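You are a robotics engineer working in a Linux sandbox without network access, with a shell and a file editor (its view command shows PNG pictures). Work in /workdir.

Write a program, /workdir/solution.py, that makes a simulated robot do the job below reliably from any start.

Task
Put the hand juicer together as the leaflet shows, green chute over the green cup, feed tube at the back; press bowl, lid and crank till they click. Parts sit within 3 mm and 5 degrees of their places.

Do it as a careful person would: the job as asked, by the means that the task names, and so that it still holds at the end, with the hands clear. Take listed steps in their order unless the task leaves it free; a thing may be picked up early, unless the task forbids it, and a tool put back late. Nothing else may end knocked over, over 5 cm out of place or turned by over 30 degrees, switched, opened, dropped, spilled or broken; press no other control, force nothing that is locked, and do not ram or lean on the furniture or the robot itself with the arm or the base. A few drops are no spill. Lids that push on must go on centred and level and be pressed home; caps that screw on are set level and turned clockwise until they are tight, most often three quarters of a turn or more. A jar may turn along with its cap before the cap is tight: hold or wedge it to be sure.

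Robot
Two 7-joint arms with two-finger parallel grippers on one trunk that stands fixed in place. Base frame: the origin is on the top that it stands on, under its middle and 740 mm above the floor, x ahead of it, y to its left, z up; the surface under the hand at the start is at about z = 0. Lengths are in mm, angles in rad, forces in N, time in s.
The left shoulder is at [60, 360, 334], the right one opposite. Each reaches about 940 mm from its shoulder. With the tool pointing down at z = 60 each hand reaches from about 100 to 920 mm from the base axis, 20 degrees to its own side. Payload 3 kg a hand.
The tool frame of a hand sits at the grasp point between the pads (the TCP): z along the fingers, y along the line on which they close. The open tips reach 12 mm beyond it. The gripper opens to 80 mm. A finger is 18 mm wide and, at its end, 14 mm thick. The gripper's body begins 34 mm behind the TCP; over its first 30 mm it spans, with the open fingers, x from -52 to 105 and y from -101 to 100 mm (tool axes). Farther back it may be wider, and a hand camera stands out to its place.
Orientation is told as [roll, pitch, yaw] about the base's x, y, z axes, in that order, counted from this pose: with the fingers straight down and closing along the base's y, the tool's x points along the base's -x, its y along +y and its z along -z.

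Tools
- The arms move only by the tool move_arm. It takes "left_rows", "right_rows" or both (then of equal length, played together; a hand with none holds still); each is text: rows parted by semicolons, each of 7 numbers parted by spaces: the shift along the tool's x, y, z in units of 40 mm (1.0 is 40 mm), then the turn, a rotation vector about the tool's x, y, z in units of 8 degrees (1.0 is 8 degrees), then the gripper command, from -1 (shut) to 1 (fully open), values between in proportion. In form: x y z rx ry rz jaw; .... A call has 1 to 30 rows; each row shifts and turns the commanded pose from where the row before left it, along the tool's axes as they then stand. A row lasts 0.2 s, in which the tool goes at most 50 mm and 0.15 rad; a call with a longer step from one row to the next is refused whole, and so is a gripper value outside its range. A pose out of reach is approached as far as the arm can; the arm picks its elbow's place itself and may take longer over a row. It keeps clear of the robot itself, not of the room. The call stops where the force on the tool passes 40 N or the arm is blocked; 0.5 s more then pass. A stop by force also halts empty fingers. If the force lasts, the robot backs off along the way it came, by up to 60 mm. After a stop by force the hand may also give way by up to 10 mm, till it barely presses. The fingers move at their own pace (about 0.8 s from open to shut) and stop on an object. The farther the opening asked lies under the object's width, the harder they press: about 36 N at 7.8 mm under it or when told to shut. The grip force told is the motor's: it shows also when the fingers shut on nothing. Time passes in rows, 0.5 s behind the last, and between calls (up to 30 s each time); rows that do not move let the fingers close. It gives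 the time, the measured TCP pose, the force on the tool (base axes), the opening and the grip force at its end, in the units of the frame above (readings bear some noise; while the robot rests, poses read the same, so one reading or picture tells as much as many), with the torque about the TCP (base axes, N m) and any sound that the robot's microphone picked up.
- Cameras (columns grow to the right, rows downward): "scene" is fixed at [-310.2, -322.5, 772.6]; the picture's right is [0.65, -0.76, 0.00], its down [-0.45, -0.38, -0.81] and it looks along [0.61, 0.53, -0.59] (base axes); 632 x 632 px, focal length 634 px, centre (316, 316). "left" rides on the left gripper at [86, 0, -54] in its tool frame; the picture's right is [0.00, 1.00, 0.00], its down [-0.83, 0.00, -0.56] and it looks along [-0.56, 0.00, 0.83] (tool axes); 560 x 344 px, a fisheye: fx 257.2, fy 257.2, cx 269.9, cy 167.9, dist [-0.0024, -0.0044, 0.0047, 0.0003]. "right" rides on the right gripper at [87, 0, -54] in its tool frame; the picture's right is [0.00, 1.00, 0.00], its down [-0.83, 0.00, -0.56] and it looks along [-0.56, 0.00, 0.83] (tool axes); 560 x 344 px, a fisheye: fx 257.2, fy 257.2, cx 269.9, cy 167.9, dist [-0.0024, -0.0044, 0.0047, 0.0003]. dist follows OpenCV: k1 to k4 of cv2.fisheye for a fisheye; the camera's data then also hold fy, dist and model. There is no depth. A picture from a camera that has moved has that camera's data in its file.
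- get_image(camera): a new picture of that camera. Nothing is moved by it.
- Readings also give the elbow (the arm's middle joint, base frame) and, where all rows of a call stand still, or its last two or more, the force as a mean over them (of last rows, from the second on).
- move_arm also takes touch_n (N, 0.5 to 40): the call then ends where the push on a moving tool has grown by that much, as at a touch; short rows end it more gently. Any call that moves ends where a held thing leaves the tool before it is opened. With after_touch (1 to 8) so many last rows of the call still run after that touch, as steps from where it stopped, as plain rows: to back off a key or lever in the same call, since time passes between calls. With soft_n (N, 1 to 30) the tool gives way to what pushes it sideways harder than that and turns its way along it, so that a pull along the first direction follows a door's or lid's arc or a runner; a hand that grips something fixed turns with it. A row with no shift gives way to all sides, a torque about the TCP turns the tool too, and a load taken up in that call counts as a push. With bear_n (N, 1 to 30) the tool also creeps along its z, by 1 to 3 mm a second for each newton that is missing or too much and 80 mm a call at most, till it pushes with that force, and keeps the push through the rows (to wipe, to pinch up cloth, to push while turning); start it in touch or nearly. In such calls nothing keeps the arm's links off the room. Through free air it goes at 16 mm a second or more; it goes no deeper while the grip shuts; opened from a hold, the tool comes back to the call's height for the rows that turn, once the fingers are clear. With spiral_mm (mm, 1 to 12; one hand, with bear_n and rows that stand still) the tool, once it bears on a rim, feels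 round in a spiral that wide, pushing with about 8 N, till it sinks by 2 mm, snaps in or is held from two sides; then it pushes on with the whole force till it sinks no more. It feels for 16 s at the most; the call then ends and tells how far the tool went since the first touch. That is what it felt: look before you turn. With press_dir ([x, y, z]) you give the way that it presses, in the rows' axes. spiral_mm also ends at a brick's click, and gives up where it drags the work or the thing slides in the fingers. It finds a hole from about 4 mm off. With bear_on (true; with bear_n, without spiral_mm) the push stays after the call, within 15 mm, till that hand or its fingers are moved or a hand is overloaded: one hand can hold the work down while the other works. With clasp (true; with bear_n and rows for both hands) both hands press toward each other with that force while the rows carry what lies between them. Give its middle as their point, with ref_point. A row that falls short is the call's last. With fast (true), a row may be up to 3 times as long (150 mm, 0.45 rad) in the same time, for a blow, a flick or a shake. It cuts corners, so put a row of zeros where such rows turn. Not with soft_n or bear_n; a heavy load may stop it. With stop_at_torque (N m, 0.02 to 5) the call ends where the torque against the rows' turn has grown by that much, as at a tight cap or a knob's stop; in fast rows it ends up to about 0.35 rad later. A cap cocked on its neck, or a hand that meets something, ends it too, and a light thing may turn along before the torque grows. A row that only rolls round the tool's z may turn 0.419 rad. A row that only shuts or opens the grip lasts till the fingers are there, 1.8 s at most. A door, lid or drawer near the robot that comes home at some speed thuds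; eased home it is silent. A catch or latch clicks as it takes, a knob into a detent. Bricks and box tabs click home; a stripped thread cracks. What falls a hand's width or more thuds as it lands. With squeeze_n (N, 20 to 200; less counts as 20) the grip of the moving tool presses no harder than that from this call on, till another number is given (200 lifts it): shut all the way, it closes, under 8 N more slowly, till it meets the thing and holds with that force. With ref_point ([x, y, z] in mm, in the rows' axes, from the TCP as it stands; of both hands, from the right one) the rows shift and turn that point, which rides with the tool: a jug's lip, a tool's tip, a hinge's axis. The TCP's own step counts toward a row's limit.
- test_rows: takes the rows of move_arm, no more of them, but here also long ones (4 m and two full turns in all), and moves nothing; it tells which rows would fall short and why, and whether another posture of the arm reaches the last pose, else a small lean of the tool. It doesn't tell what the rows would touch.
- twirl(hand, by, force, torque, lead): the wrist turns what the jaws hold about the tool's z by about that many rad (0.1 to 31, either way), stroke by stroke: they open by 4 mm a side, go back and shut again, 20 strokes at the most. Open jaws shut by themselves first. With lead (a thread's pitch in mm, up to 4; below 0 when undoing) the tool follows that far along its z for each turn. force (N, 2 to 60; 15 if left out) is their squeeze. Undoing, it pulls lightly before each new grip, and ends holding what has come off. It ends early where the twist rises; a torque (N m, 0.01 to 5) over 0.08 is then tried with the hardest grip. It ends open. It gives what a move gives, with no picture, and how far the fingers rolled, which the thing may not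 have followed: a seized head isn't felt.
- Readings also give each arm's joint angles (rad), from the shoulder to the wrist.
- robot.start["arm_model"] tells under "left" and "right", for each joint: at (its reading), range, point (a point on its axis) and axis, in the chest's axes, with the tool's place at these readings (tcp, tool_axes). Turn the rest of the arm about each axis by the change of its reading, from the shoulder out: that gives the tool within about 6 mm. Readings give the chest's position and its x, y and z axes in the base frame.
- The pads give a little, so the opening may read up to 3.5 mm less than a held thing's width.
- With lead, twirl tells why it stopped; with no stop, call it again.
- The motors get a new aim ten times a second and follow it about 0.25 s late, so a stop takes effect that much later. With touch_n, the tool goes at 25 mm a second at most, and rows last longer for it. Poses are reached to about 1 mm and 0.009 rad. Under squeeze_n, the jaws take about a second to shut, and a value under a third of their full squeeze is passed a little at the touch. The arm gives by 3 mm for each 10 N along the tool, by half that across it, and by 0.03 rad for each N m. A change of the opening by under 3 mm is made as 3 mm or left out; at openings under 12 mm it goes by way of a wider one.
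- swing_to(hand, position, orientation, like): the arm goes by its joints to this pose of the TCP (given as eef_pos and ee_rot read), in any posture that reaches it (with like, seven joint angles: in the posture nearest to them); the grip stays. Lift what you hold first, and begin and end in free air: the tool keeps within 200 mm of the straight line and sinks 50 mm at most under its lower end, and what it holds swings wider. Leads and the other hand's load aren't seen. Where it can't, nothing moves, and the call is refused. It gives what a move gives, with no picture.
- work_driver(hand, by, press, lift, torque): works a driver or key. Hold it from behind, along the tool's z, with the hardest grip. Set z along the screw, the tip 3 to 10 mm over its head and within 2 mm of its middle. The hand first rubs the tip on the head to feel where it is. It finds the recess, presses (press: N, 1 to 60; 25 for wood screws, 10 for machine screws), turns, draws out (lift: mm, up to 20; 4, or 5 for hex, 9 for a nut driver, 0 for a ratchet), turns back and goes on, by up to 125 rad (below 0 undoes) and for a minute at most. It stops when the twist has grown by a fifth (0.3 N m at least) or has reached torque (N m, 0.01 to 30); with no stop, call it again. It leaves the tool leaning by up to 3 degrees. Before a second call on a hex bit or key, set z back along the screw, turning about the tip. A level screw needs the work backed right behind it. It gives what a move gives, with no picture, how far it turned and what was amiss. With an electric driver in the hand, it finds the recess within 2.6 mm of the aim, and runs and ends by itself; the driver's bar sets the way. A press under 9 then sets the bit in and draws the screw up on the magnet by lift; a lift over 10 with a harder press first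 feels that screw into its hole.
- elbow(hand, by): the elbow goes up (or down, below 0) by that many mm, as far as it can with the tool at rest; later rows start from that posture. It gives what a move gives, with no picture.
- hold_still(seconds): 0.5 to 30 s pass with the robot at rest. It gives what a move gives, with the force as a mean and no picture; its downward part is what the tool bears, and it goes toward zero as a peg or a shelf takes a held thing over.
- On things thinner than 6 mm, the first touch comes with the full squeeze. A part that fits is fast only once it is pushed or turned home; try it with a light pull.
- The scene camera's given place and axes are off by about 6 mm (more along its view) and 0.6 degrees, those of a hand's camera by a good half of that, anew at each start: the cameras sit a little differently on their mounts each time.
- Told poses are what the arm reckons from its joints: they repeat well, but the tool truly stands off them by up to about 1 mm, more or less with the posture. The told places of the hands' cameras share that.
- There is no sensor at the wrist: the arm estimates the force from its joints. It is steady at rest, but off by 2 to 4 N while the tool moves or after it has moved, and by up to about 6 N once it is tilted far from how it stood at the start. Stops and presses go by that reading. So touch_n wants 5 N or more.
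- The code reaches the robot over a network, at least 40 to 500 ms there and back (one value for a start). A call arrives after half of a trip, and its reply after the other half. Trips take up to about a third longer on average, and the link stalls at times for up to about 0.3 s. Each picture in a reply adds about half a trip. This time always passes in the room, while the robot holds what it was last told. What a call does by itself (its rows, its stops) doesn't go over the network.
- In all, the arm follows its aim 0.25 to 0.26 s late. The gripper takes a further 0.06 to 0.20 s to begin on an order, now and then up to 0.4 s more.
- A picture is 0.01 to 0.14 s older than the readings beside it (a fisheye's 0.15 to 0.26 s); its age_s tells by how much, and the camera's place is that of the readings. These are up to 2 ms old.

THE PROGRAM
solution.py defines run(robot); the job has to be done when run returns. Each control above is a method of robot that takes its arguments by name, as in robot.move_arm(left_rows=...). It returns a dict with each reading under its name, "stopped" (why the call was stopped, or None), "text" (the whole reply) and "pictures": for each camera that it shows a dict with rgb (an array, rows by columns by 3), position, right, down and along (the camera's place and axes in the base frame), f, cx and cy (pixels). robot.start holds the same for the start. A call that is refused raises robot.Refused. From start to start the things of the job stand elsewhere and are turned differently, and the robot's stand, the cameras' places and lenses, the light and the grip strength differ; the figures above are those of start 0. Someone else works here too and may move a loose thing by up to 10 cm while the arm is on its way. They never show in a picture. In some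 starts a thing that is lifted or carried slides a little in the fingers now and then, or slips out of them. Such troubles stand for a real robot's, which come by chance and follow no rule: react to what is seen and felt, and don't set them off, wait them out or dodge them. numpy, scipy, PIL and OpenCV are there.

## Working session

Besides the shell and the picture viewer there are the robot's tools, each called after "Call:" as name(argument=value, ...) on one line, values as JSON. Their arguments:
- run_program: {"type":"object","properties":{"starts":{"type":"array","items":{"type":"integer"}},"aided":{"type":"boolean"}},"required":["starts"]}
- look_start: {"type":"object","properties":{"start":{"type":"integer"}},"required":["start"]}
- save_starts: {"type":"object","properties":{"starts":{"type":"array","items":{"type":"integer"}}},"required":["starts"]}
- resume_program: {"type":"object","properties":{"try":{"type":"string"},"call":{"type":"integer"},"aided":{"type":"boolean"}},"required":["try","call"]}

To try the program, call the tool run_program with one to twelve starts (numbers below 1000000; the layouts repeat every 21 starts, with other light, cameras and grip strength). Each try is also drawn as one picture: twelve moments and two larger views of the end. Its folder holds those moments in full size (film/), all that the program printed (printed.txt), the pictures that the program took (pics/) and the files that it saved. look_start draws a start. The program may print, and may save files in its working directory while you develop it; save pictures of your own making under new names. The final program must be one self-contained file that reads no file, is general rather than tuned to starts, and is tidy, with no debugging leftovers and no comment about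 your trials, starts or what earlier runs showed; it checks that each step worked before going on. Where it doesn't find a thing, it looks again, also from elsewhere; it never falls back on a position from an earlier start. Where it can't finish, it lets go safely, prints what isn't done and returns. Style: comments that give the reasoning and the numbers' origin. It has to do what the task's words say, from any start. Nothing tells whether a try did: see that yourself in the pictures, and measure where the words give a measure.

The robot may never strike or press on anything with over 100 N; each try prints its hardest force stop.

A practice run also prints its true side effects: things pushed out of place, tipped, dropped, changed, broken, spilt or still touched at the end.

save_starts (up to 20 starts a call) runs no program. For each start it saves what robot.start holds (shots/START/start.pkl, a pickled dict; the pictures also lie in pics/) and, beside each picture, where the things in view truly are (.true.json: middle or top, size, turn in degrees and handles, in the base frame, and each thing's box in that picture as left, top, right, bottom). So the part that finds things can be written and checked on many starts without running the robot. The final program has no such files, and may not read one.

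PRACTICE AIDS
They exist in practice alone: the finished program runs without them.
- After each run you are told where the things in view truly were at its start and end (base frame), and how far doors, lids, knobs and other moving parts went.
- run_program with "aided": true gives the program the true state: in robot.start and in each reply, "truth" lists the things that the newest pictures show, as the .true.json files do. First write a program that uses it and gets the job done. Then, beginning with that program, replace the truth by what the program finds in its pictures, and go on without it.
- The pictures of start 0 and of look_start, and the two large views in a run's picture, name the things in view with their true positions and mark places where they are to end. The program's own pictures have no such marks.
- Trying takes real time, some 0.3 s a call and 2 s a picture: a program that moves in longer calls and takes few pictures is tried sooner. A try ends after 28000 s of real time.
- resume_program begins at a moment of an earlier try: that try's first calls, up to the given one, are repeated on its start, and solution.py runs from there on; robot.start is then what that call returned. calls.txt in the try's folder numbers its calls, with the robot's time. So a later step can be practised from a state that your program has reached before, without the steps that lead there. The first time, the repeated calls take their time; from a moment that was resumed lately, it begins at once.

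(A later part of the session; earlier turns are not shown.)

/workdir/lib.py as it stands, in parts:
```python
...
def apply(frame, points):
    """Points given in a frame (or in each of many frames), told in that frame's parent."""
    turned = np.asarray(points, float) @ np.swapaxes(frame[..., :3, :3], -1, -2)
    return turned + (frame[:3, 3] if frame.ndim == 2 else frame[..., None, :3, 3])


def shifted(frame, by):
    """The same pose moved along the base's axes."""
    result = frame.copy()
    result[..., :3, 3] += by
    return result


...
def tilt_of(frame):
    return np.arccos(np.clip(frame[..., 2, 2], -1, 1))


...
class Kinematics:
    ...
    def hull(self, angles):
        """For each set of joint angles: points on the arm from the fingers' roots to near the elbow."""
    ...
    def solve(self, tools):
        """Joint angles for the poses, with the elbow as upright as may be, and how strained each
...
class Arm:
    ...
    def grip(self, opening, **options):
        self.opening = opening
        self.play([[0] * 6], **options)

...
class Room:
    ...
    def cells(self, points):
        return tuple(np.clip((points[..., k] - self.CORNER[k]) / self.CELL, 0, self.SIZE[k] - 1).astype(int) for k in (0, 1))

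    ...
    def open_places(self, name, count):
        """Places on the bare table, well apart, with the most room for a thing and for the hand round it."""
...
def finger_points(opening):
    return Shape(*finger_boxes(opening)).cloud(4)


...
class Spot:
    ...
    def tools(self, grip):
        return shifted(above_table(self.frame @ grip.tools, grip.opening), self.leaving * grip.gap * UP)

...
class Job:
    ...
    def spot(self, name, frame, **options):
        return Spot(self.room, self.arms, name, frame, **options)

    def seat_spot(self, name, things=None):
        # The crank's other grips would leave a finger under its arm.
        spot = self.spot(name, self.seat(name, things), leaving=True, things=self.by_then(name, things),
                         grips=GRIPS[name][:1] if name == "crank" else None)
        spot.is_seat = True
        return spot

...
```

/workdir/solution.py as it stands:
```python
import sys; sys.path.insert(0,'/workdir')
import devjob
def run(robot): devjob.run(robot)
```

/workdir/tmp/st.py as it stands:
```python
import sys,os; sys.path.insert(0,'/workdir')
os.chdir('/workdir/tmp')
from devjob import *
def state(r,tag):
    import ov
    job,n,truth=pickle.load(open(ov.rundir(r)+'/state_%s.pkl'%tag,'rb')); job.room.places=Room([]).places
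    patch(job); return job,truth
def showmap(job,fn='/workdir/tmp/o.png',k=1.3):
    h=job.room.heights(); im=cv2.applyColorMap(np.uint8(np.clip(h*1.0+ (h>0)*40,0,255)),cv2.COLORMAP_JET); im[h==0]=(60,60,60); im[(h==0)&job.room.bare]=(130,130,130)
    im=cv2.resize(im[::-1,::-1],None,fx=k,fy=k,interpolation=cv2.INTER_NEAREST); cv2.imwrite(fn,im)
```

View /workdir/tmp/o.png

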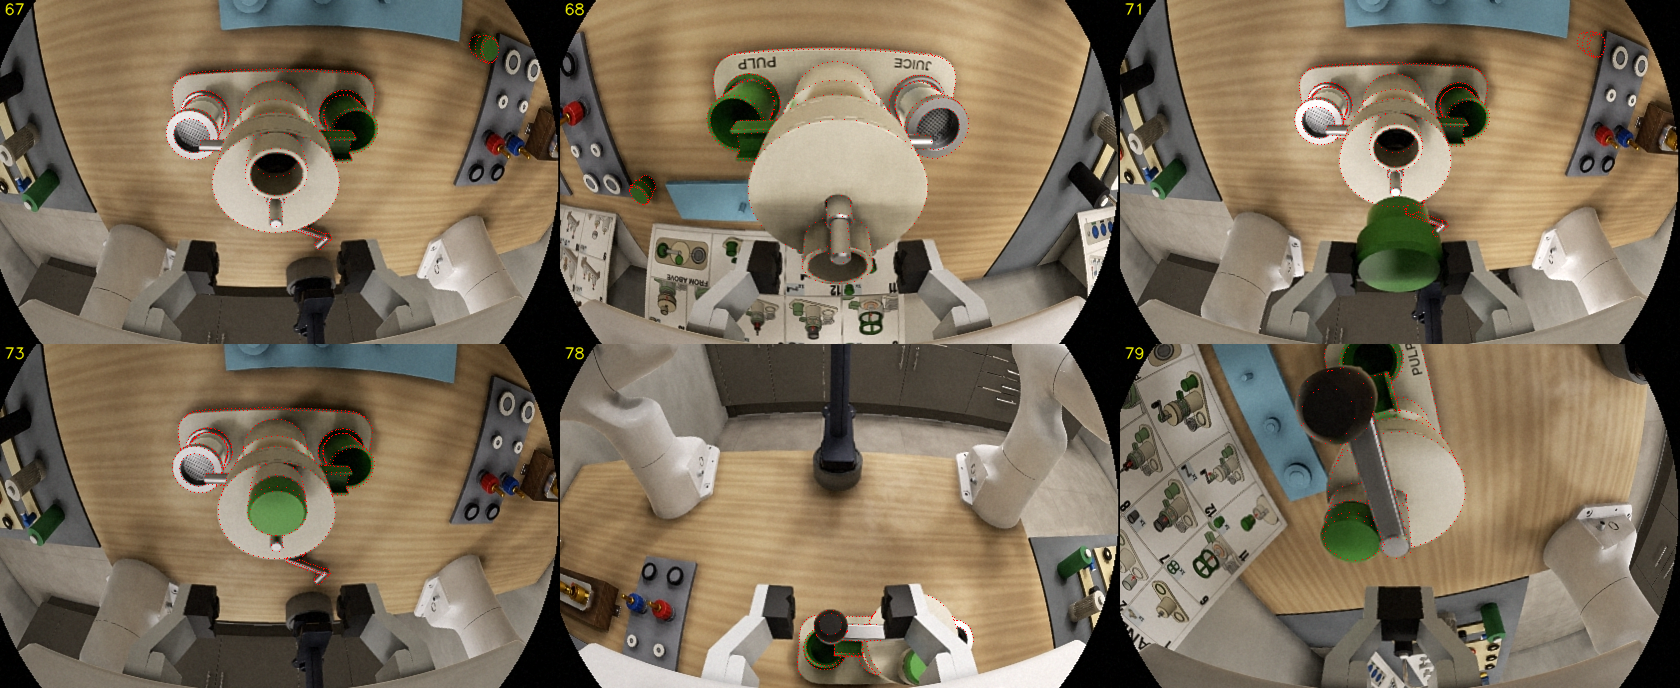

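```bash
cd /workdir && cat > tmp/l4.py <<'E'
from st import *
def why(job,s,grip):
    room=job.room
    for arm in job.arms:
        T=s.tools(grip); flat=T.reshape(-1,4,4); lean=tilt_of(flat@FINGERS_DOWN)
        _,sh=arm.kinematics.solve(shifted(flat,HIGH_LOOK*UP)); q,sl=arm.kinematics.solve(flat)
        body=arm.kinematics.hull(q); fp=apply(flat,finger_points(grip.opening))
        fb=(fp[...,2]<s.maps[0][room.cells(fp)]).any(1); bb=(body[...,2]<s.maps[1][room.cells(body)]+3); nb=len(BODY)
        code=[('-' if lean[i]>1.5 else 'k' if not np.isfinite(sl[i]+sh[i]) else 'f'*int(fb[i])+'h'*int(bb[i,:nb].any())+'a'*int(bb[i,nb:].any())) or '%.0f'%min(s.costs[arm,grip].ravel()[i],99) for i in range(len(flat))]
        print(arm.side)
        c=np.array(code).reshape(T.shape[:2])
        for r in (c.T if c.shape[1]<4 else c): print(' '.join('%3s'%c for c in r))
if __name__=='__main__':
    job,truth=state('26:52','crank'); print(job.things['crank'].round(2))
    why(job,job.spot('crank',job.things['crank']),GRIPS['crank'][0]); why(job,job.seat_spot('crank'),GRIPS['crank'][0]); showmap(job)
    print(job.room.open_places('crank',4))
E
cd tmp && python3 l4.py; grep "found crank" ../runs/026_start52/log.txt
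```

```text
[[  0.05   1.    -0.03 463.  ]
 [ -1.     0.04  -0.06 182.74]
 [ -0.06   0.03   1.    11.9 ]
 [  0.     0.     0.     1.  ]]
left
  -   -   -   -   -   -   -   k   k   k fha   k   k   f   f   f   f   f   f   f  fh  fh  fh fha fha fha fha   -   -   -   -   -   -
  -   -   -   -   -   - fha fha fha fha  fh  fh  fh  fh  fh  fh   f   f   f   f   f   f   f   f   f   f   -   -   -   -   -   -   -
right
  -   -   -   -   -   -   -   k fha  fh  fh   f   f   f   f   f   f   f   f   f  fh  fh  fh fha fha   k   k   -   -   -   -   -   -
  -   -   -   -   -   -   k   k fha fha  fh  fh  fh  fh  fh  fh   f   f   f   f   f   f   f   f   f   f   -   -   -   -   -   -   -
left
  -   -   -   -   -   -   -   k   k   k   k   k   k   k   k   k   k   4   3   2   1   1   1   2   2   3   3   -   -   -   -   -   -
  -   -   -   -   -   -  11   9   7   6   4   3   1   2   3   4   k   k   k   k   k   k   k   k   k   k   -   -   -   -   -   -   -
right
  -   -   -   -   -   -   -  99  99  99  99  99  99   1   0   0   0   0   0   0   1   1   1   2   2   3   3   -   -   -   -   -   -
  -   -   -   -   -   -  11   9   7   6   4   3   1   0   0   0   0   0   0   1  99  99  99  99  99  99   -   -   -   -   -   -   -
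[[447. 517.   0.]
 [347.  47.   0.]
 [467. 429.   0.]
 [565. -49.   0.]]
  found crank 463 183 12 err 0.4 1.7 4.4 y0.6
```

View /workdir/tmp/o.png

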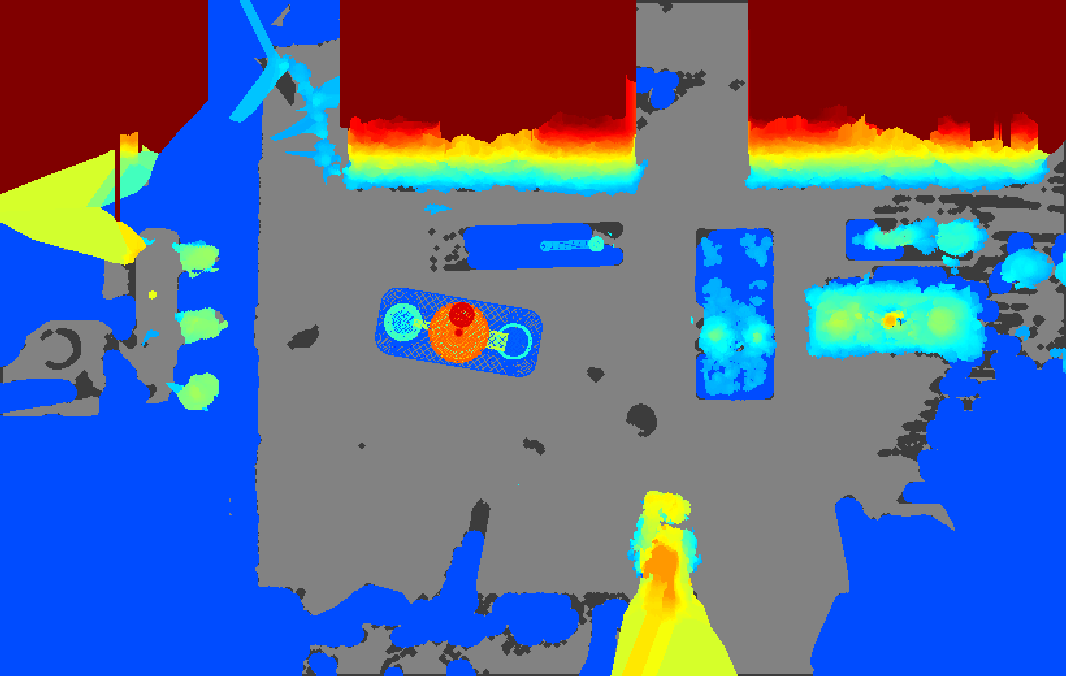

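```bash
cd /workdir; ls; wc -l src/*; cat build.py; cat ed.py; cat devjob.py
```

```text
__pycache__
build.py
data.py
devjob.py
devlib.py
dv.py
ed.py
lib.py
mont.py
ov.py
par.sh
pics
runs
rz.py
shots
sm.py
solution.py
src
start0
tmp
vis.py
  101 src/a_head.py
  206 src/b_shapes.py
   72 src/c_models.py
  286 src/d_view.py
  149 src/e_find.py
  197 src/f_arm.py
  154 src/g_room.py
  156 src/h_plan.py
  569 src/i_job.py
 1890 total
import glob,sys
def text(): return ''.join(open(f).read() for f in sorted(glob.glob('/workdir/src/*.py'))).rstrip()+'\n'
if __name__=='__main__':
    t=text(); open('/workdir/lib.py','w').write(t)
    if len(sys.argv)>1 and sys.argv[1]=='final': open('/workdir/solution.py','w').write(t)
def sub(f,a,b):
    f='/workdir/'+f; t=open(f).read(); assert t.count(a)==1,(f,a,t.count(a)); open(f,'w').write(t.replace(a,b))
def cut(f,a,b,new=''):
    f='/workdir/'+f; t=open(f).read(); assert t.count(a)==1,(f,a,t.count(a)); i=t.index(a); j=t.index(b,i) if b else len(t); open(f,'w').write(t[:i]+new+t[j:])
"""dev wrapper: logs, saves views and state"""
import sys,pickle,time,os,traceback
sys.path.insert(0,'/workdir')
import lib
from lib import *
from data import NAMES
LOG=open('log.txt','a')
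def log(*a): print(*a,file=LOG,flush=True)
f1=lambda a,n=1: ' '.join('%.*f'%(n,x) for x in np.ravel(a))
class Spy:
    def __init__(s,robot,n=0): s.r=robot; s.n=n; s.start=robot.start; s.Refused=robot.Refused; s.truth={NAMES.get(t['name'],t['name']):t for t in robot.start.get('truth') or []}; s.pics=0; s.swings=0; s.clock=0
    def __getattr__(s,k):
        if k.startswith('__'): raise AttributeError(k)
        def call(**kw):
            s.n+=1
            try: r=getattr(s.r,k)(**kw)
            except s.Refused as e:
                log('      REFUSED #%d'%s.n,k,f1(kw.get('position',[]),0),str(e)[:100]); raise
            s.clock=r.get('clock',s.clock)
            for t in r.get('truth') or []: s.truth[NAMES.get(t['name'],t['name'])]=t
            if k=='move_arm':
                h='left' if 'left_rows' in kw else 'right'; o={a:b for a,b in kw.items() if not a.endswith('rows') and a!='press_dir'}
                if o or r['stopped'] or 'heard' in r or any('leant' in a or 'of reach' in a for a in r): log('      #%d t%.0f'%(s.n,s.clock),h[0],o,'pos',f1(r[h+'_eef_pos']),'F',f1(r[h+'_ft_force']),'w %.1f'%r[h+'_width'],(r['stopped'] or '').replace('the force on the tool changed by as much as was asked','TOUCH').split('; the comm')[0][:150],r.get('heard',''),[a for a in r if 'reach' in a or 'leant' in a or 'spiral' in a or 'sank' in a])
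            if k=='swing_to':
                h=kw['hand']; q=np.array(r[h+'_joint angles']); dq=np.abs(q-kw['like']).max(); s.swings+=1
                if r['stopped'] or dq>0.35 or 'heard' in r: log('      #%d t%.0f swing'%(s.n,s.clock),h[0],f1(kw['position'],0),'dq %.2f'%dq,'w %.1f'%r[h+'_width'],(r['stopped'] or '')[:120],r.get('heard',''),'swung')
            if k=='test_rows' and any('fall short' in a for a in r): log('      #%d test:'%s.n,r['text'][:200].replace('\n',' / '))
            return r
        return call
def true_frame(spy,n):
    t=spy.truth.get(n)
    if not t: return None
    s=SHAPES[n]; f=yawed(np.radians(t['yaw']),t['centre'])
    return shifted(f,-f[:3,:3]@(s.middle if n in('bowl','crank') else s.middle*(0,0,1)))
def err(spy,n,frame):
    T=true_frame(spy,n)
    if T is None: return ''
    if n=='crank' and tilt_of(frame)>0.3: return 'err '+f1(apply(frame,SHAPES[n].middle)-spy.truth[n]['centre'])
    return 'err '+f1((frame-T)[:3,3])+(' y%.1f'%np.degrees(wrap(yaw_of(frame)-yaw_of(T))) if n in CORES else '')
SPY=[None]; JOB=[None]; VIEWS=[]
_look=Arm.look
def look(arm):
    v=_look(arm); k=len(VIEWS); v.id=k; VIEWS.append(1)
    pickle.dump(dict(picture={a:b for a,b in v.picture.items()},width=v.width,side=arm.side,fix=arm.mount.fix,told=arm.mount.told,things=dict(JOB[0].things),truth=dict(SPY[0].truth)),open('v%03d.pkl'%k,'wb'))
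    return v
Arm.look=look
_Fit=Fit.__init__
def fit_init(s,views,shape,frame,sigmas,axes=None,others=(),carried=False):
    _Fit(s,views,shape,frame,sigmas,axes,others,carried)
    who=sys._getframe(1).f_code.co_name
    if who in('<listcomp>','<genexpr>'): who=sys._getframe(2).f_code.co_name
    if who not in('sighting',): log('    fit',who,[getattr(v,'id','') for v in views],'score %.2f shown %.2f'%(s.score,s.shown),'step',f1(s.step[:3]),'/',f1(np.degrees(s.step[3:])))
Fit.__init__=fit_init
_sight=lib.sighting
def sight(views,name,frame,*a,**k):
    f=_sight(views,name,frame,*a,**k)
    who=sys._getframe(1).f_code.co_name
    if len(views)<4 and who not in('find','<listcomp>') and (who!='mind_neighbours' or f.merit<0.2): log('    sight',sys._getframe(1).f_code.co_name,name,[v.id for v in views],'merit %.2f score %.2f'%(f.merit,f.score),'at',f1(f.frame[:3,3]),'step',f1(f.step[:3]),err(SPY[0],name,f.frame))
    return f
lib.sighting=sight
class DevJob(Job):
    def save(s,tag):
        spy=SPY[0]
        for a in s.arms: a.robot=None
        R=s.arms[0].readings; R.pop('pictures',None)
        pl=s.room.places; s.room.places=None
        pickle.dump((s,spy.n,spy.truth),open('state_%s.pkl'%tag.replace(' ','_'),'wb')); s.room.places=pl
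        for a in s.arms: a.robot=spy
    def begin(s):
        super().begin()
        for n in SHAPES: log('  found',n,f1(s.things[n][:3,3],0),err(SPY[0],n,s.things[n]))
    def clear_the_way(s):
        log('== clear call %d t%.0f real %.0f'%(SPY[0].n,SPY[0].clock,time.time()-T0)); s.save('clear%d'%SPY[0].n); return super().clear_the_way()
    def find(s,name,views,places):
        r=super().find(name,views,places)
        if len(views)<16 or len(VIEWS)>18: log('  refind',name,[v.id for v in views][-2:],r,*([f1(s.things[name][:3,3],0),'tilt %.1f'%tilt_of(s.things[name]),err(SPY[0],name,s.things[name])] if r else []))
        return r
    def assemble(s,name,*a):
        log('== %s call %d t%.0f real %.0f'%(name,SPY[0].n,SPY[0].clock,time.time()-T0)); s.save(name+'' if not os.path.exists('state_%s.pkl'%name.replace(' ','_')) else name+str(SPY[0].n)); return super().assemble(name,*a)
    def plan(s,*a,**k):
        c=super().plan(*a,**k)
        if c: log('  plan',c.name,c.arm.side,'grip',GRIPS[c.name].index(c.grip) if c.grip in GRIPS[c.name] else 'press','cost %.1f'%c.cost,'lean',f1([tilt_of(q.tools(c.grip)[i]@FINGERS_DOWN) for q,i in zip(c.spots,c.picks)],2),'to',f1(c.spots[1].frame[:3,3],0))
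        else: log('  no plan')
        return c
    def in_hand(s,view,carry,held,*a):
        h=super().in_hand(view,carry,held,*a); log('    held',err(SPY[0],carry.name,view.tool@h),'stand',err(SPY[0],'stand',s.things['stand'])); return h
    def sits(s,name,*a,**k):
        try:
            r=super().sits(name,*a,**k)
            if not r: log('  !! NOT SITTING')
            return r
        finally:
            A,B=true_frame(SPY[0],'stand'),true_frame(SPY[0],name)
            if A is not None and B is not None: m=inverse(A@pose(SEATS[name]))@B; log('    TRUE miss',f1(m[:3,3]),'y%.1f'%np.degrees(yaw_of(m)) if name in CORES else '','stand',err(SPY[0],'stand',s.things['stand']))
_si=Setback.__init__
def si(s,*a): Exception.__init__(s,*a); log('  !!',*a)
Setback.__init__=si
T0=time.time()
def patch(job):
    for k in ('lost','trusted'): job.__dict__.setdefault(k,set())
    for a in job.arms: a.__dict__.setdefault('clicked',False)
    job.__dict__.setdefault('refuted',[]); job.__dict__.setdefault('headroom',12.0)
    job.room.__dict__.setdefault('mats',np.zeros(Room.SIZE,bool))
def run(robot,state=None,clear=False):
    spy=SPY[0]=Spy(robot)
    if state:
        job,spy.n,truth=pickle.load(open(state,'rb')); spy.truth={**truth,**spy.truth}; JOB[0]=job
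        job.room.places=Room([]).places
        for a in job.arms:
            a.robot=spy; a.readings.update(robot.start); a.aim=a.tool; a.snags=getattr(a,'snags',[])
        job.begin=lambda:None
        if 'state_clear' not in state or 'clear_cup' in state and not clear: job.clear_the_way=lambda:None
        patch(job)
        if isinstance(job.seated,list): job.seated={n:pose(SEATS[n]) for n in job.seated}
        DevJob.save=lambda s,t:None
    else: job=JOB[0]=DevJob(spy)
    lib.Job=lambda robot:job
    try: lib.run(spy)
    except Exception: log(traceback.format_exc()); print(traceback.format_exc()[-600:])
    log('end t%.0f real %.0f swings %d'%(spy.clock,time.time()-T0,spy.swings))
```

```bash
cd /workdir; cat src/a_head* src/b_shapes* src/c_models*
```

```text
"""Puts the hand juicer together in the leaflet's order.

Every part is a small model of tubes and boxes. The models' edges are fitted to the hand cameras'
pictures, which gives the parts' poses on the table, in the fingers and on the juicer, and corrects
the cameras' mounts. Each part is then taken with a grasp that is clear of its surroundings at both
ends, lowered by feel, and checked in a picture before the next one is fetched.

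Lengths are in mm, angles in rad, forces in N. A pose is a 4 x 4 matrix.
"""
import contextlib
import copy
import itertools
from functools import cache, cached_property

import cv2
import numpy as np
from scipy import ndimage
from scipy.spatial.transform import Rotation

UP = np.array([0.0, 0.0, 1.0])
HANDS = ("left", "right")


# ---------------------------------------------------------------------------------------------
# Poses

def pose(place=(0, 0, 0), turn=(0, 0, 0)):
    """A pose from a place and a rotation vector."""
    result = np.eye(4)
    result[:3, :3] = cv2.Rodrigues(np.array(turn, float))[0]
    result[:3, 3] = place
    return result


def yawed(angle, place=(0, 0, 0)):
    return pose(place, (0, 0, angle))


def inverse(frame):
    return np.linalg.inv(frame)


def apply(frame, points):
    """Points given in a frame (or in each of many frames), told in that frame's parent."""
    turned = np.asarray(points, float) @ np.swapaxes(frame[..., :3, :3], -1, -2)
    return turned + (frame[:3, 3] if frame.ndim == 2 else frame[..., None, :3, 3])


def shifted(frame, by):
    """The same pose moved along the base's axes."""
    result = frame.copy()
    result[..., :3, 3] += by
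    return result


def rotvec(frame):
    return Rotation.from_matrix(frame[..., :3, :3]).as_rotvec()


def yaw_of(frame):
    return np.arctan2(frame[1, 0] - frame[0, 1], frame[0, 0] + frame[1, 1])


def tilt_of(frame):
    return np.arccos(np.clip(frame[..., 2, 2], -1, 1))


def wrap(angle):
    return (angle + np.pi) % (2 * np.pi) - np.pi


def length(vectors):
    return np.sqrt(np.einsum("...i,...i", vectors, vectors))


def unit(vectors):
    return vectors / (length(vectors)[..., None] + 1e-9)


def heading(angle):
    return np.stack([np.cos(angle), np.sin(angle), np.zeros_like(angle, float)], -1)


def spread(low, high, step):
    """Evenly spaced values from low to high, no farther apart than step."""
    return np.linspace(low, high, int(np.ceil(abs(high - low) / step)) + 1)


def lattice(*axes):
    return np.stack(np.meshgrid(*axes, indexing="ij"), -1).reshape(-1, len(axes))


# The tool with its fingers straight down, closing along the base's y.
FINGERS_DOWN = pose(turn=(0, np.pi, 0))


def tool_at(place, yaw, pitch=0.0):
    """A tool pose. Its camera is behind it, seen along yaw, and a positive pitch lifts the camera."""
    return yawed(yaw, place) @ pose(turn=(0, pitch, 0)) @ FINGERS_DOWN


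# ---------------------------------------------------------------------------------------------
# Shapes

# Edges are sampled this far apart: about 4 px at the nearest that the hand cameras get.
EDGE_STEP = 1.6
# Solids are shrunk by this much when sight lines are tested, so that they don't hide their own edges.
SKIN = 0.25
# So many edge points are enough to pick a shape out of a picture.
SKETCH_POINTS = 90


def slab(start, way, low, high):
    """The stretch of the lines start + t * way, t in 0..1, that lies between low and high."""
    way = np.where(np.abs(way) < 1e-9, 1e-9, way)
    first, second = (low - start) / way, (high - start) / way
    return np.maximum(np.minimum(first, second), 0), np.minimum(np.maximum(first, second), 1)


class Tube:
    """A cylinder or cone about its frame's z, hollow if bore (the inner radius) is given."""

    def __init__(self, colour, radius, foot, top, bore=0.0, top_radius=None, frame=None):
        self.colour, self.foot, self.top, self.bore = colour, foot, top, bore
        self.radii = np.array([radius, top_radius or radius], float)
        self.frame = np.eye(4) if frame is None else frame

    def circles(self):
        """(radius, height, side of the wall, side of the end face) of each circular edge."""
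        outer = [(self.radii[0], self.foot, 1, -1), (self.radii[1], self.top, 1, 1)]
        inner = [(self.bore, self.foot, -1, -1), (self.bore, self.top, -1, 1)]
        return outer + (inner if self.bore else [])

    def edges(self):
        """Points, tangents and the normals of the two faces that meet there."""
        for radius, height, wall, end in self.circles():
            out = heading(spread(0, 2 * np.pi, min(EDGE_STEP / radius, 0.4))[1:])
            yield radius * out + height * UP, np.cross(UP, out), wall * out, end * UP + 0 * out

    def flanks(self, eye):
        """Points and tangents of the two lines along which the wall turns away from the eye."""
        heights = spread(self.foot, self.top, EDGE_STEP)[1:-1]
        slope = (self.radii[1] - self.radii[0]) / (self.top - self.foot)
        share = (self.radii[0] + slope * (eye[2] - self.foot)) / (np.hypot(eye[0], eye[1]) + 1e-9)
        if abs(share) < 1:
            radii = self.radii[0] + slope * (heights - self.foot)
            for side in (-1, 1):
                out = heading(np.arctan2(eye[1], eye[0]) + side * np.arccos(share))
                points = radii[:, None] * out + heights[:, None] * UP
                yield points, unit(UP + slope * out) + 0 * points

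    def spine(self):
        """Points along the axis, each twice: with the radius there, and with its negative."""
        heights = spread(self.foot, self.top, EDGE_STEP)[1:-1]
        radii = np.interp(heights, (self.foot, self.top), self.radii)
        return [(*apply(self.frame, height * UP), *self.frame[:3, 2], side * radius)
                for side in (-1, 1) for height, radius in zip(heights, radii)]

    def blocks(self, points, eye, skin):
        """Which of the sight lines from the points to the eye pass through this solid."""
        way = eye - points
        enter, leave = slab(points[:, 2], way[:, 2], self.foot + skin, self.top - skin)
        flat, along = points[:, :2], way[:, :2]
        nearest = np.clip(-(flat * along).sum(1) / ((along ** 2).sum(1) + 1e-9), enter, leave)
        steps = np.stack([enter, nearest, leave])
        radii = length(flat + steps[..., None] * along)
        walls = np.interp(points[:, 2] + steps * way[:, 2], (self.foot, self.top), self.radii)
        return (enter < leave) & (radii < walls - skin).any(0) & (radii.max(0) > self.bore + skin * np.sign(self.bore))

    def surface(self, step):
        """Points and normals on the wall and the end faces."""
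        rings = [(np.interp(z, (self.foot, self.top), self.radii), z, 1, 0)
                 for z in spread(self.foot, self.top, step / 2)[1::2]]
        for radius, height, end in ((self.radii[0], self.foot, -1), (self.radii[1], self.top, 1)):
            rings += [(r, height, 0, end) for r in spread(self.bore, radius, step / 2)[1::2]]
        for radius, height, wall, end in rings:
            out = heading(spread(0, 2 * np.pi, min(step / radius, 1.0))[1:])
            yield radius * out + height * UP, wall * out + end * UP


class Box:
    def __init__(self, colour, xs, ys, zs, frame=None):
        self.colour = colour
        self.limits = np.array([xs, ys, zs], float)
        self.frame = np.eye(4) if frame is None else frame

    def edges(self):
        axes = np.eye(3)
        for along, sides in itertools.product(range(3), itertools.product((0, 1), repeat=2)):
            others = [(along + 1) % 3, (along + 2) % 3]
            points = spread(*self.limits[along], EDGE_STEP)[1:-1, None] * axes[along]
            points[:, others] = self.limits[others, sides]
            normals = [(2 * side - 1) * axes[other] + 0 * points for other, side in zip(others, sides)]
            yield points, axes[along] + 0 * points, *normals

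    def flanks(self, eye):
        return ()

    def spine(self):
        return ()

    def blocks(self, points, eye, skin):
        enter, leave = slab(points, eye - points, self.limits[:, 0] + skin, self.limits[:, 1] - skin)
        return enter.max(1) < leave.min(1)

    def surface(self, step):
        for axis, side in itertools.product(range(3), (0, 1)):
            points = lattice(*[[limits[side]] if k == axis else spread(*limits, step / 2)[1::2]
                               for k, limits in enumerate(self.limits)])
            yield points, (2 * side - 1) * np.eye(3)[axis] + 0 * points


class Shape:
    """A rigid thing made of solids."""

    def __init__(self, *solids):
        self.solids = solids
        self.inverses = [inverse(solid.frame) for solid in solids]
        self.sharp = [np.vstack(column) for column in zip(*map(self.open_edges, solids))]
        patches = [(apply(solid.frame, points), normals @ solid.frame[:3, :3].T, [solid.colour] * len(points))
                   for solid in solids for points, normals in solid.surface(6)]
        self.skin, self.normals, self.colours = (np.concatenate(column) for column in zip(*patches))
        self.points = np.vstack([self.skin, self.sharp[0][::3]])
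        self.low, self.high = self.points.min(0), self.points.max(0)
        self.middle = (self.low + self.high) / 2
        self.reach = length(self.points - self.middle).max()
        spine = np.array([row for solid in solids for row in solid.spine()], np.float32).reshape(-1, 7)
        stride = (len(self.sharp[0]) + len(spine)) // SKETCH_POINTS + 1
        self.sparse = [np.float32(column[::stride]) for column in self.sharp]
        self.spine = spine[stride // 2::stride]
        # Each colour gets as many samples, however small its patch: the green chute tells the bowl best.
        random, palette = np.random.default_rng(0), np.unique(self.colours)
        self.swatches = np.concatenate([random.choice(np.flatnonzero(self.colours == colour), 24) for colour in palette])

    def cloud(self, step):
        """Points all over the shape, no farther apart than step."""
        faces = [apply(solid.frame, points) for solid in self.solids for points, _ in solid.surface(step)]
        return np.vstack([*faces, self.sharp[0][::int(step / EDGE_STEP)]])

    def open_edges(self, solid):
        """A solid's edges, but for the seams where another one of its colour carries a face on."""
        points, *vectors = (np.vstack(column) for column in zip(*solid.edges()))
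        points = apply(solid.frame, points)
        tangents, first, second = (vector @ solid.frame[:3, :3].T for vector in vectors)

        def buried(offset):
            places = points + 0.3 * offset
            return np.any([other.blocks(apply(into, places), apply(into, places + 0.001), 0)
                           for other, into in zip(self.solids, self.inverses) if other.colour == solid.colour], 0)

        seam = (buried(first - 0.35 * second) | buried(second - 0.35 * first)) & ~buried(first + second)
        return [column[~seam] for column in (points, tangents, first, second)]

    def hides(self, points, eye, skin=SKIN):
        """Which points (in this shape's frame) it hides from the eye. Clear plastic hides too, since
        it bends what is seen through it."""
        hidden = np.zeros(len(points), bool)
        for solid, into in zip(self.solids, self.inverses):
            hidden |= solid.blocks(apply(into, points), apply(into, eye), skin)
        return hidden

    def outline(self, eye):
        """Points and tangents of the edges that show from the eye, and which lie against the background."""
        points, tangents, first, second = self.sharp
        sight = eye - points
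        facing = ((first * sight).sum(1) > 0).astype(int) + ((second * sight).sum(1) > 0)
        pieces = [(points[facing > 0], tangents[facing > 0], facing[facing > 0] == 1)]
        for solid, into in zip(self.solids, self.inverses):
            for line, along in solid.flanks(apply(into, eye)):
                pieces.append((apply(solid.frame, line), along @ solid.frame[:3, :3].T, np.ones(len(line), bool)))
        points, tangents, against = (np.concatenate(column) for column in zip(*pieces))
        shows = ~self.hides(points, eye)
        return points[shows], tangents[shows], against[shows]

    def sketch(self, eyes):
        """A thinned outline from each of many eyes, blind to what hides what: points, tangents, weights."""
        points, tangents, first, second = self.sparse
        facing = sum((eyes @ normals.T > (normals * points).sum(1)).astype(int) for normals in (first, second))
        centres, axes, radii = self.spine[:, :3], self.spine[:, 3:6], self.spine[:, 6:]
        sideways = np.cross(axes, unit(eyes[:, None] - centres))
        return (np.hstack([np.broadcast_to(points, (len(eyes), *points.shape)), centres + radii * unit(sideways)]),
                np.vstack([tangents, axes]), np.hstack([np.float32([0, 1, 0.6])[facing], length(sideways)]))


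def joined(members):
    """One shape of many, each given with its pose."""
    solids = []
    for shape, frame in members:
        for solid in map(copy.copy, shape.solids):
            solid.frame = frame @ solid.frame
            solids.append(solid)
    return Shape(*solids)


class Wire:
    """Broken lines that always show as edges."""

    def __init__(self, *lines):
        stretches = [(start, end - start) for line in np.array(lines) for start, end in zip(line, line[1:])]
        shares = np.linspace(0.1, 0.9, 12)[:, None]
        self.points = np.vstack([start + shares * way for start, way in stretches])
        self.tangents = np.vstack([unit(way) + 0 * shares for _, way in stretches])

    def outline(self, eye):
        return self.points, self.tangents, np.ones(len(self.points), bool)


# ---------------------------------------------------------------------------------------------
# The juicer

# All sizes are measured on the parts. Each frame lies at the middle of the part's foot, and on the
# finished juicer all are turned like the stand's: x toward PULP, y toward the back.
CUP_REACH = 86.0
TUBE_OFFSET = 27.3
KNOB_REACH = 76.5


def cup(colour):
    return Shape(Tube(colour, 24.2, 0, 51.8, bore=24.0, top_radius=27.1), Tube(colour, 24.4, 0, 3))


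COLUMN = [Tube("cream", 40.2, 12, 79.7, top_radius=36.1), Tube("cream", 36.1, 79.7, 82, top_radius=34.7),
          Tube("steel", 11, 82, 96.2), Tube("steel", 11, 96.2, 98, top_radius=9.5),
          Tube("steel", 5, 98, 114.7), Tube("steel", 5, 114.7, 116, top_radius=3.5)]
PLATE = [Box("cream", (-97.7, 97.7), (-52, 52), (0, 12)), Box("cream", (-125, 125), (-24.7, 24.7), (0, 12)),
         *[Tube("cream", 27.3, 0, 12, frame=pose((x, y, 0))) for x in (-97.7, 97.7) for y in (-24.7, 24.7)],
         Tube("green", 31, 12, 12.5, bore=25.5, frame=pose((CUP_REACH, 0, 0))),
         Tube("steel", 31, 12, 12.5, bore=25.5, frame=pose((-CUP_REACH, 0, 0)))]
BOWL = [Tube("clear", 42, 0, 46.3, bore=39), Tube("clear", 40, 0, 3.7, bore=11.6)]
OUTLETS = [Box("green", (41.8, 73.9), (-13, 13), (1.5, 5.2)), Box("green", (41.8, 73.9), (10.2, 13), (1.5, 16.1)),
           Box("green", (41.8, 73.9), (-13, -10.2), (1.5, 16.1)),
           Tube("steel", 5.3, 42, 69.8, frame=pose((0, 0, 7.5), (0, -np.pi / 2, 0)))]
LID = [Tube("cream", 45.7, 0, 31.9, bore=42.5), Tube("cream", 43, 28, 31.9, bore=6.3)]
KNOB = [Tube("black", radius, foot, top, top_radius=top_radius, frame=pose((KNOB_REACH, 0, 0)))
        for radius, foot, top, top_radius in ((7.8, 29.2, 43, 11), (11, 43, 55.2, 11), (11, 55.2, 63, 7))]

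SHAPES = {
    "stand": Shape(*PLATE, *COLUMN),
    "clear cup": cup("clear"),
    "green cup": cup("green"),
    "sieve": Shape(Tube("chrome", 28.5, 10.2, 17.7, bore=19.7), Tube("chrome", 21, 0, 10.2, bore=19.7),
                   Tube("chrome", 20, 0, 4)),
    "ring": Shape(Tube("orange", 23.8, 0, 3.8, bore=11.6)),
    "bowl": Shape(*BOWL, *OUTLETS),
    # The cage's six thin bars are left out, so that its turn needn't be known.
    "cage": Shape(Tube("green", 37.8, 0, 7.1, bore=34.1), Tube("green", 37.8, 40.7, 52, bore=34.1)),
    "strainer": Shape(Tube("black", 29, 51.8, 61.2, bore=25.5), Tube("mesh", 25.3, 0, 51.8, top_radius=27.5)),
    "auger": Shape(Tube("brown", 19.3, 0, 48.7, top_radius=19.5), Tube("steel", 6, 48.7, 74.3),
                   Tube("steel", 4, 74.3, 94.5)),
    "washer": Shape(Tube("white", 14, 0, 4.3, bore=6.6)),
    "lid": Shape(*LID, Tube("cream", 18.5, 31.9, 51.4, bore=15.4, frame=pose((0, TUBE_OFFSET, 0)))),
    "pusher": Shape(Tube("green", 18.3, 18, 30), Tube("green", 18.3, 30, 32.1, top_radius=16.5),
                    Tube("green", 14.4, 1.4, 18)),
    "crank": Shape(Tube("steel", 7.3, 0, 30.9), Box("steel", (0, 83.5), (-6, 6), (24, 29.2)), *KNOB),
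}
# The things that aren't round, each with a round piece by which it is first spotted.
CORES = {"stand": Shape(*COLUMN), "bowl": Shape(*BOWL), "lid": Shape(*LID), "crank": Shape(*KNOB)}

# Middle and spread of each colour, as logarithms of brightness, red / green and blue / green.
TONES = {
    "black": ((3.8, 0.1, -0.17), (0.8, 0.2, 0.3)), "brown": ((4.0, 0.34, -0.43), (0.7, 0.18, 0.3)),
    "clear": ((4.95, 0.07, -0.2), (0.4, 0.13, 0.18)), "cream": ((5.25, 0.04, -0.12), (0.35, 0.1, 0.14)),
    "green": ((4.3, -0.38, -0.7), (0.9, 0.27, 0.36)), "orange": ((4.75, 0.57, -0.84), (0.55, 0.24, 0.34)),
    "steel": ((4.9, 0.05, -0.12), (0.8, 0.15, 0.2)), "mesh": ((3.5, 0.17, -0.26), (0.9, 0.18, 0.25)),
    "white": ((5.3, -0.03, -0.02), (0.35, 0.1, 0.12)), "chrome": ((5.0, 0.0, -0.04), (0.8, 0.08, 0.12)),
}

# Where the parts' feet end up in the stand's frame, in the leaflet's order.
SEATS = {
    "clear cup": (-CUP_REACH, 0, 12), "green cup": (CUP_REACH, 0, 12), "sieve": (-CUP_REACH, 0, 54),
    "ring": (0, 0, 82), "bowl": (0, 0, 86), "cage": (0, 0, 90), "strainer": (0, 0, 90), "auger": (0, 0, 98),
    "washer": (0, 0, 148), "lid": (0, 0, 126), "pusher": (0, TUBE_OFFSET, 160), "crank": (0, 0, 174),
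}
# Till they are pressed, these rest so much higher.
PROUD = {"bowl": 1.3, "lid": 2.2, "crank": 1.7}
# These have no guide that centres them.
UNGUIDED = ("clear cup", "green cup", "sieve")
```

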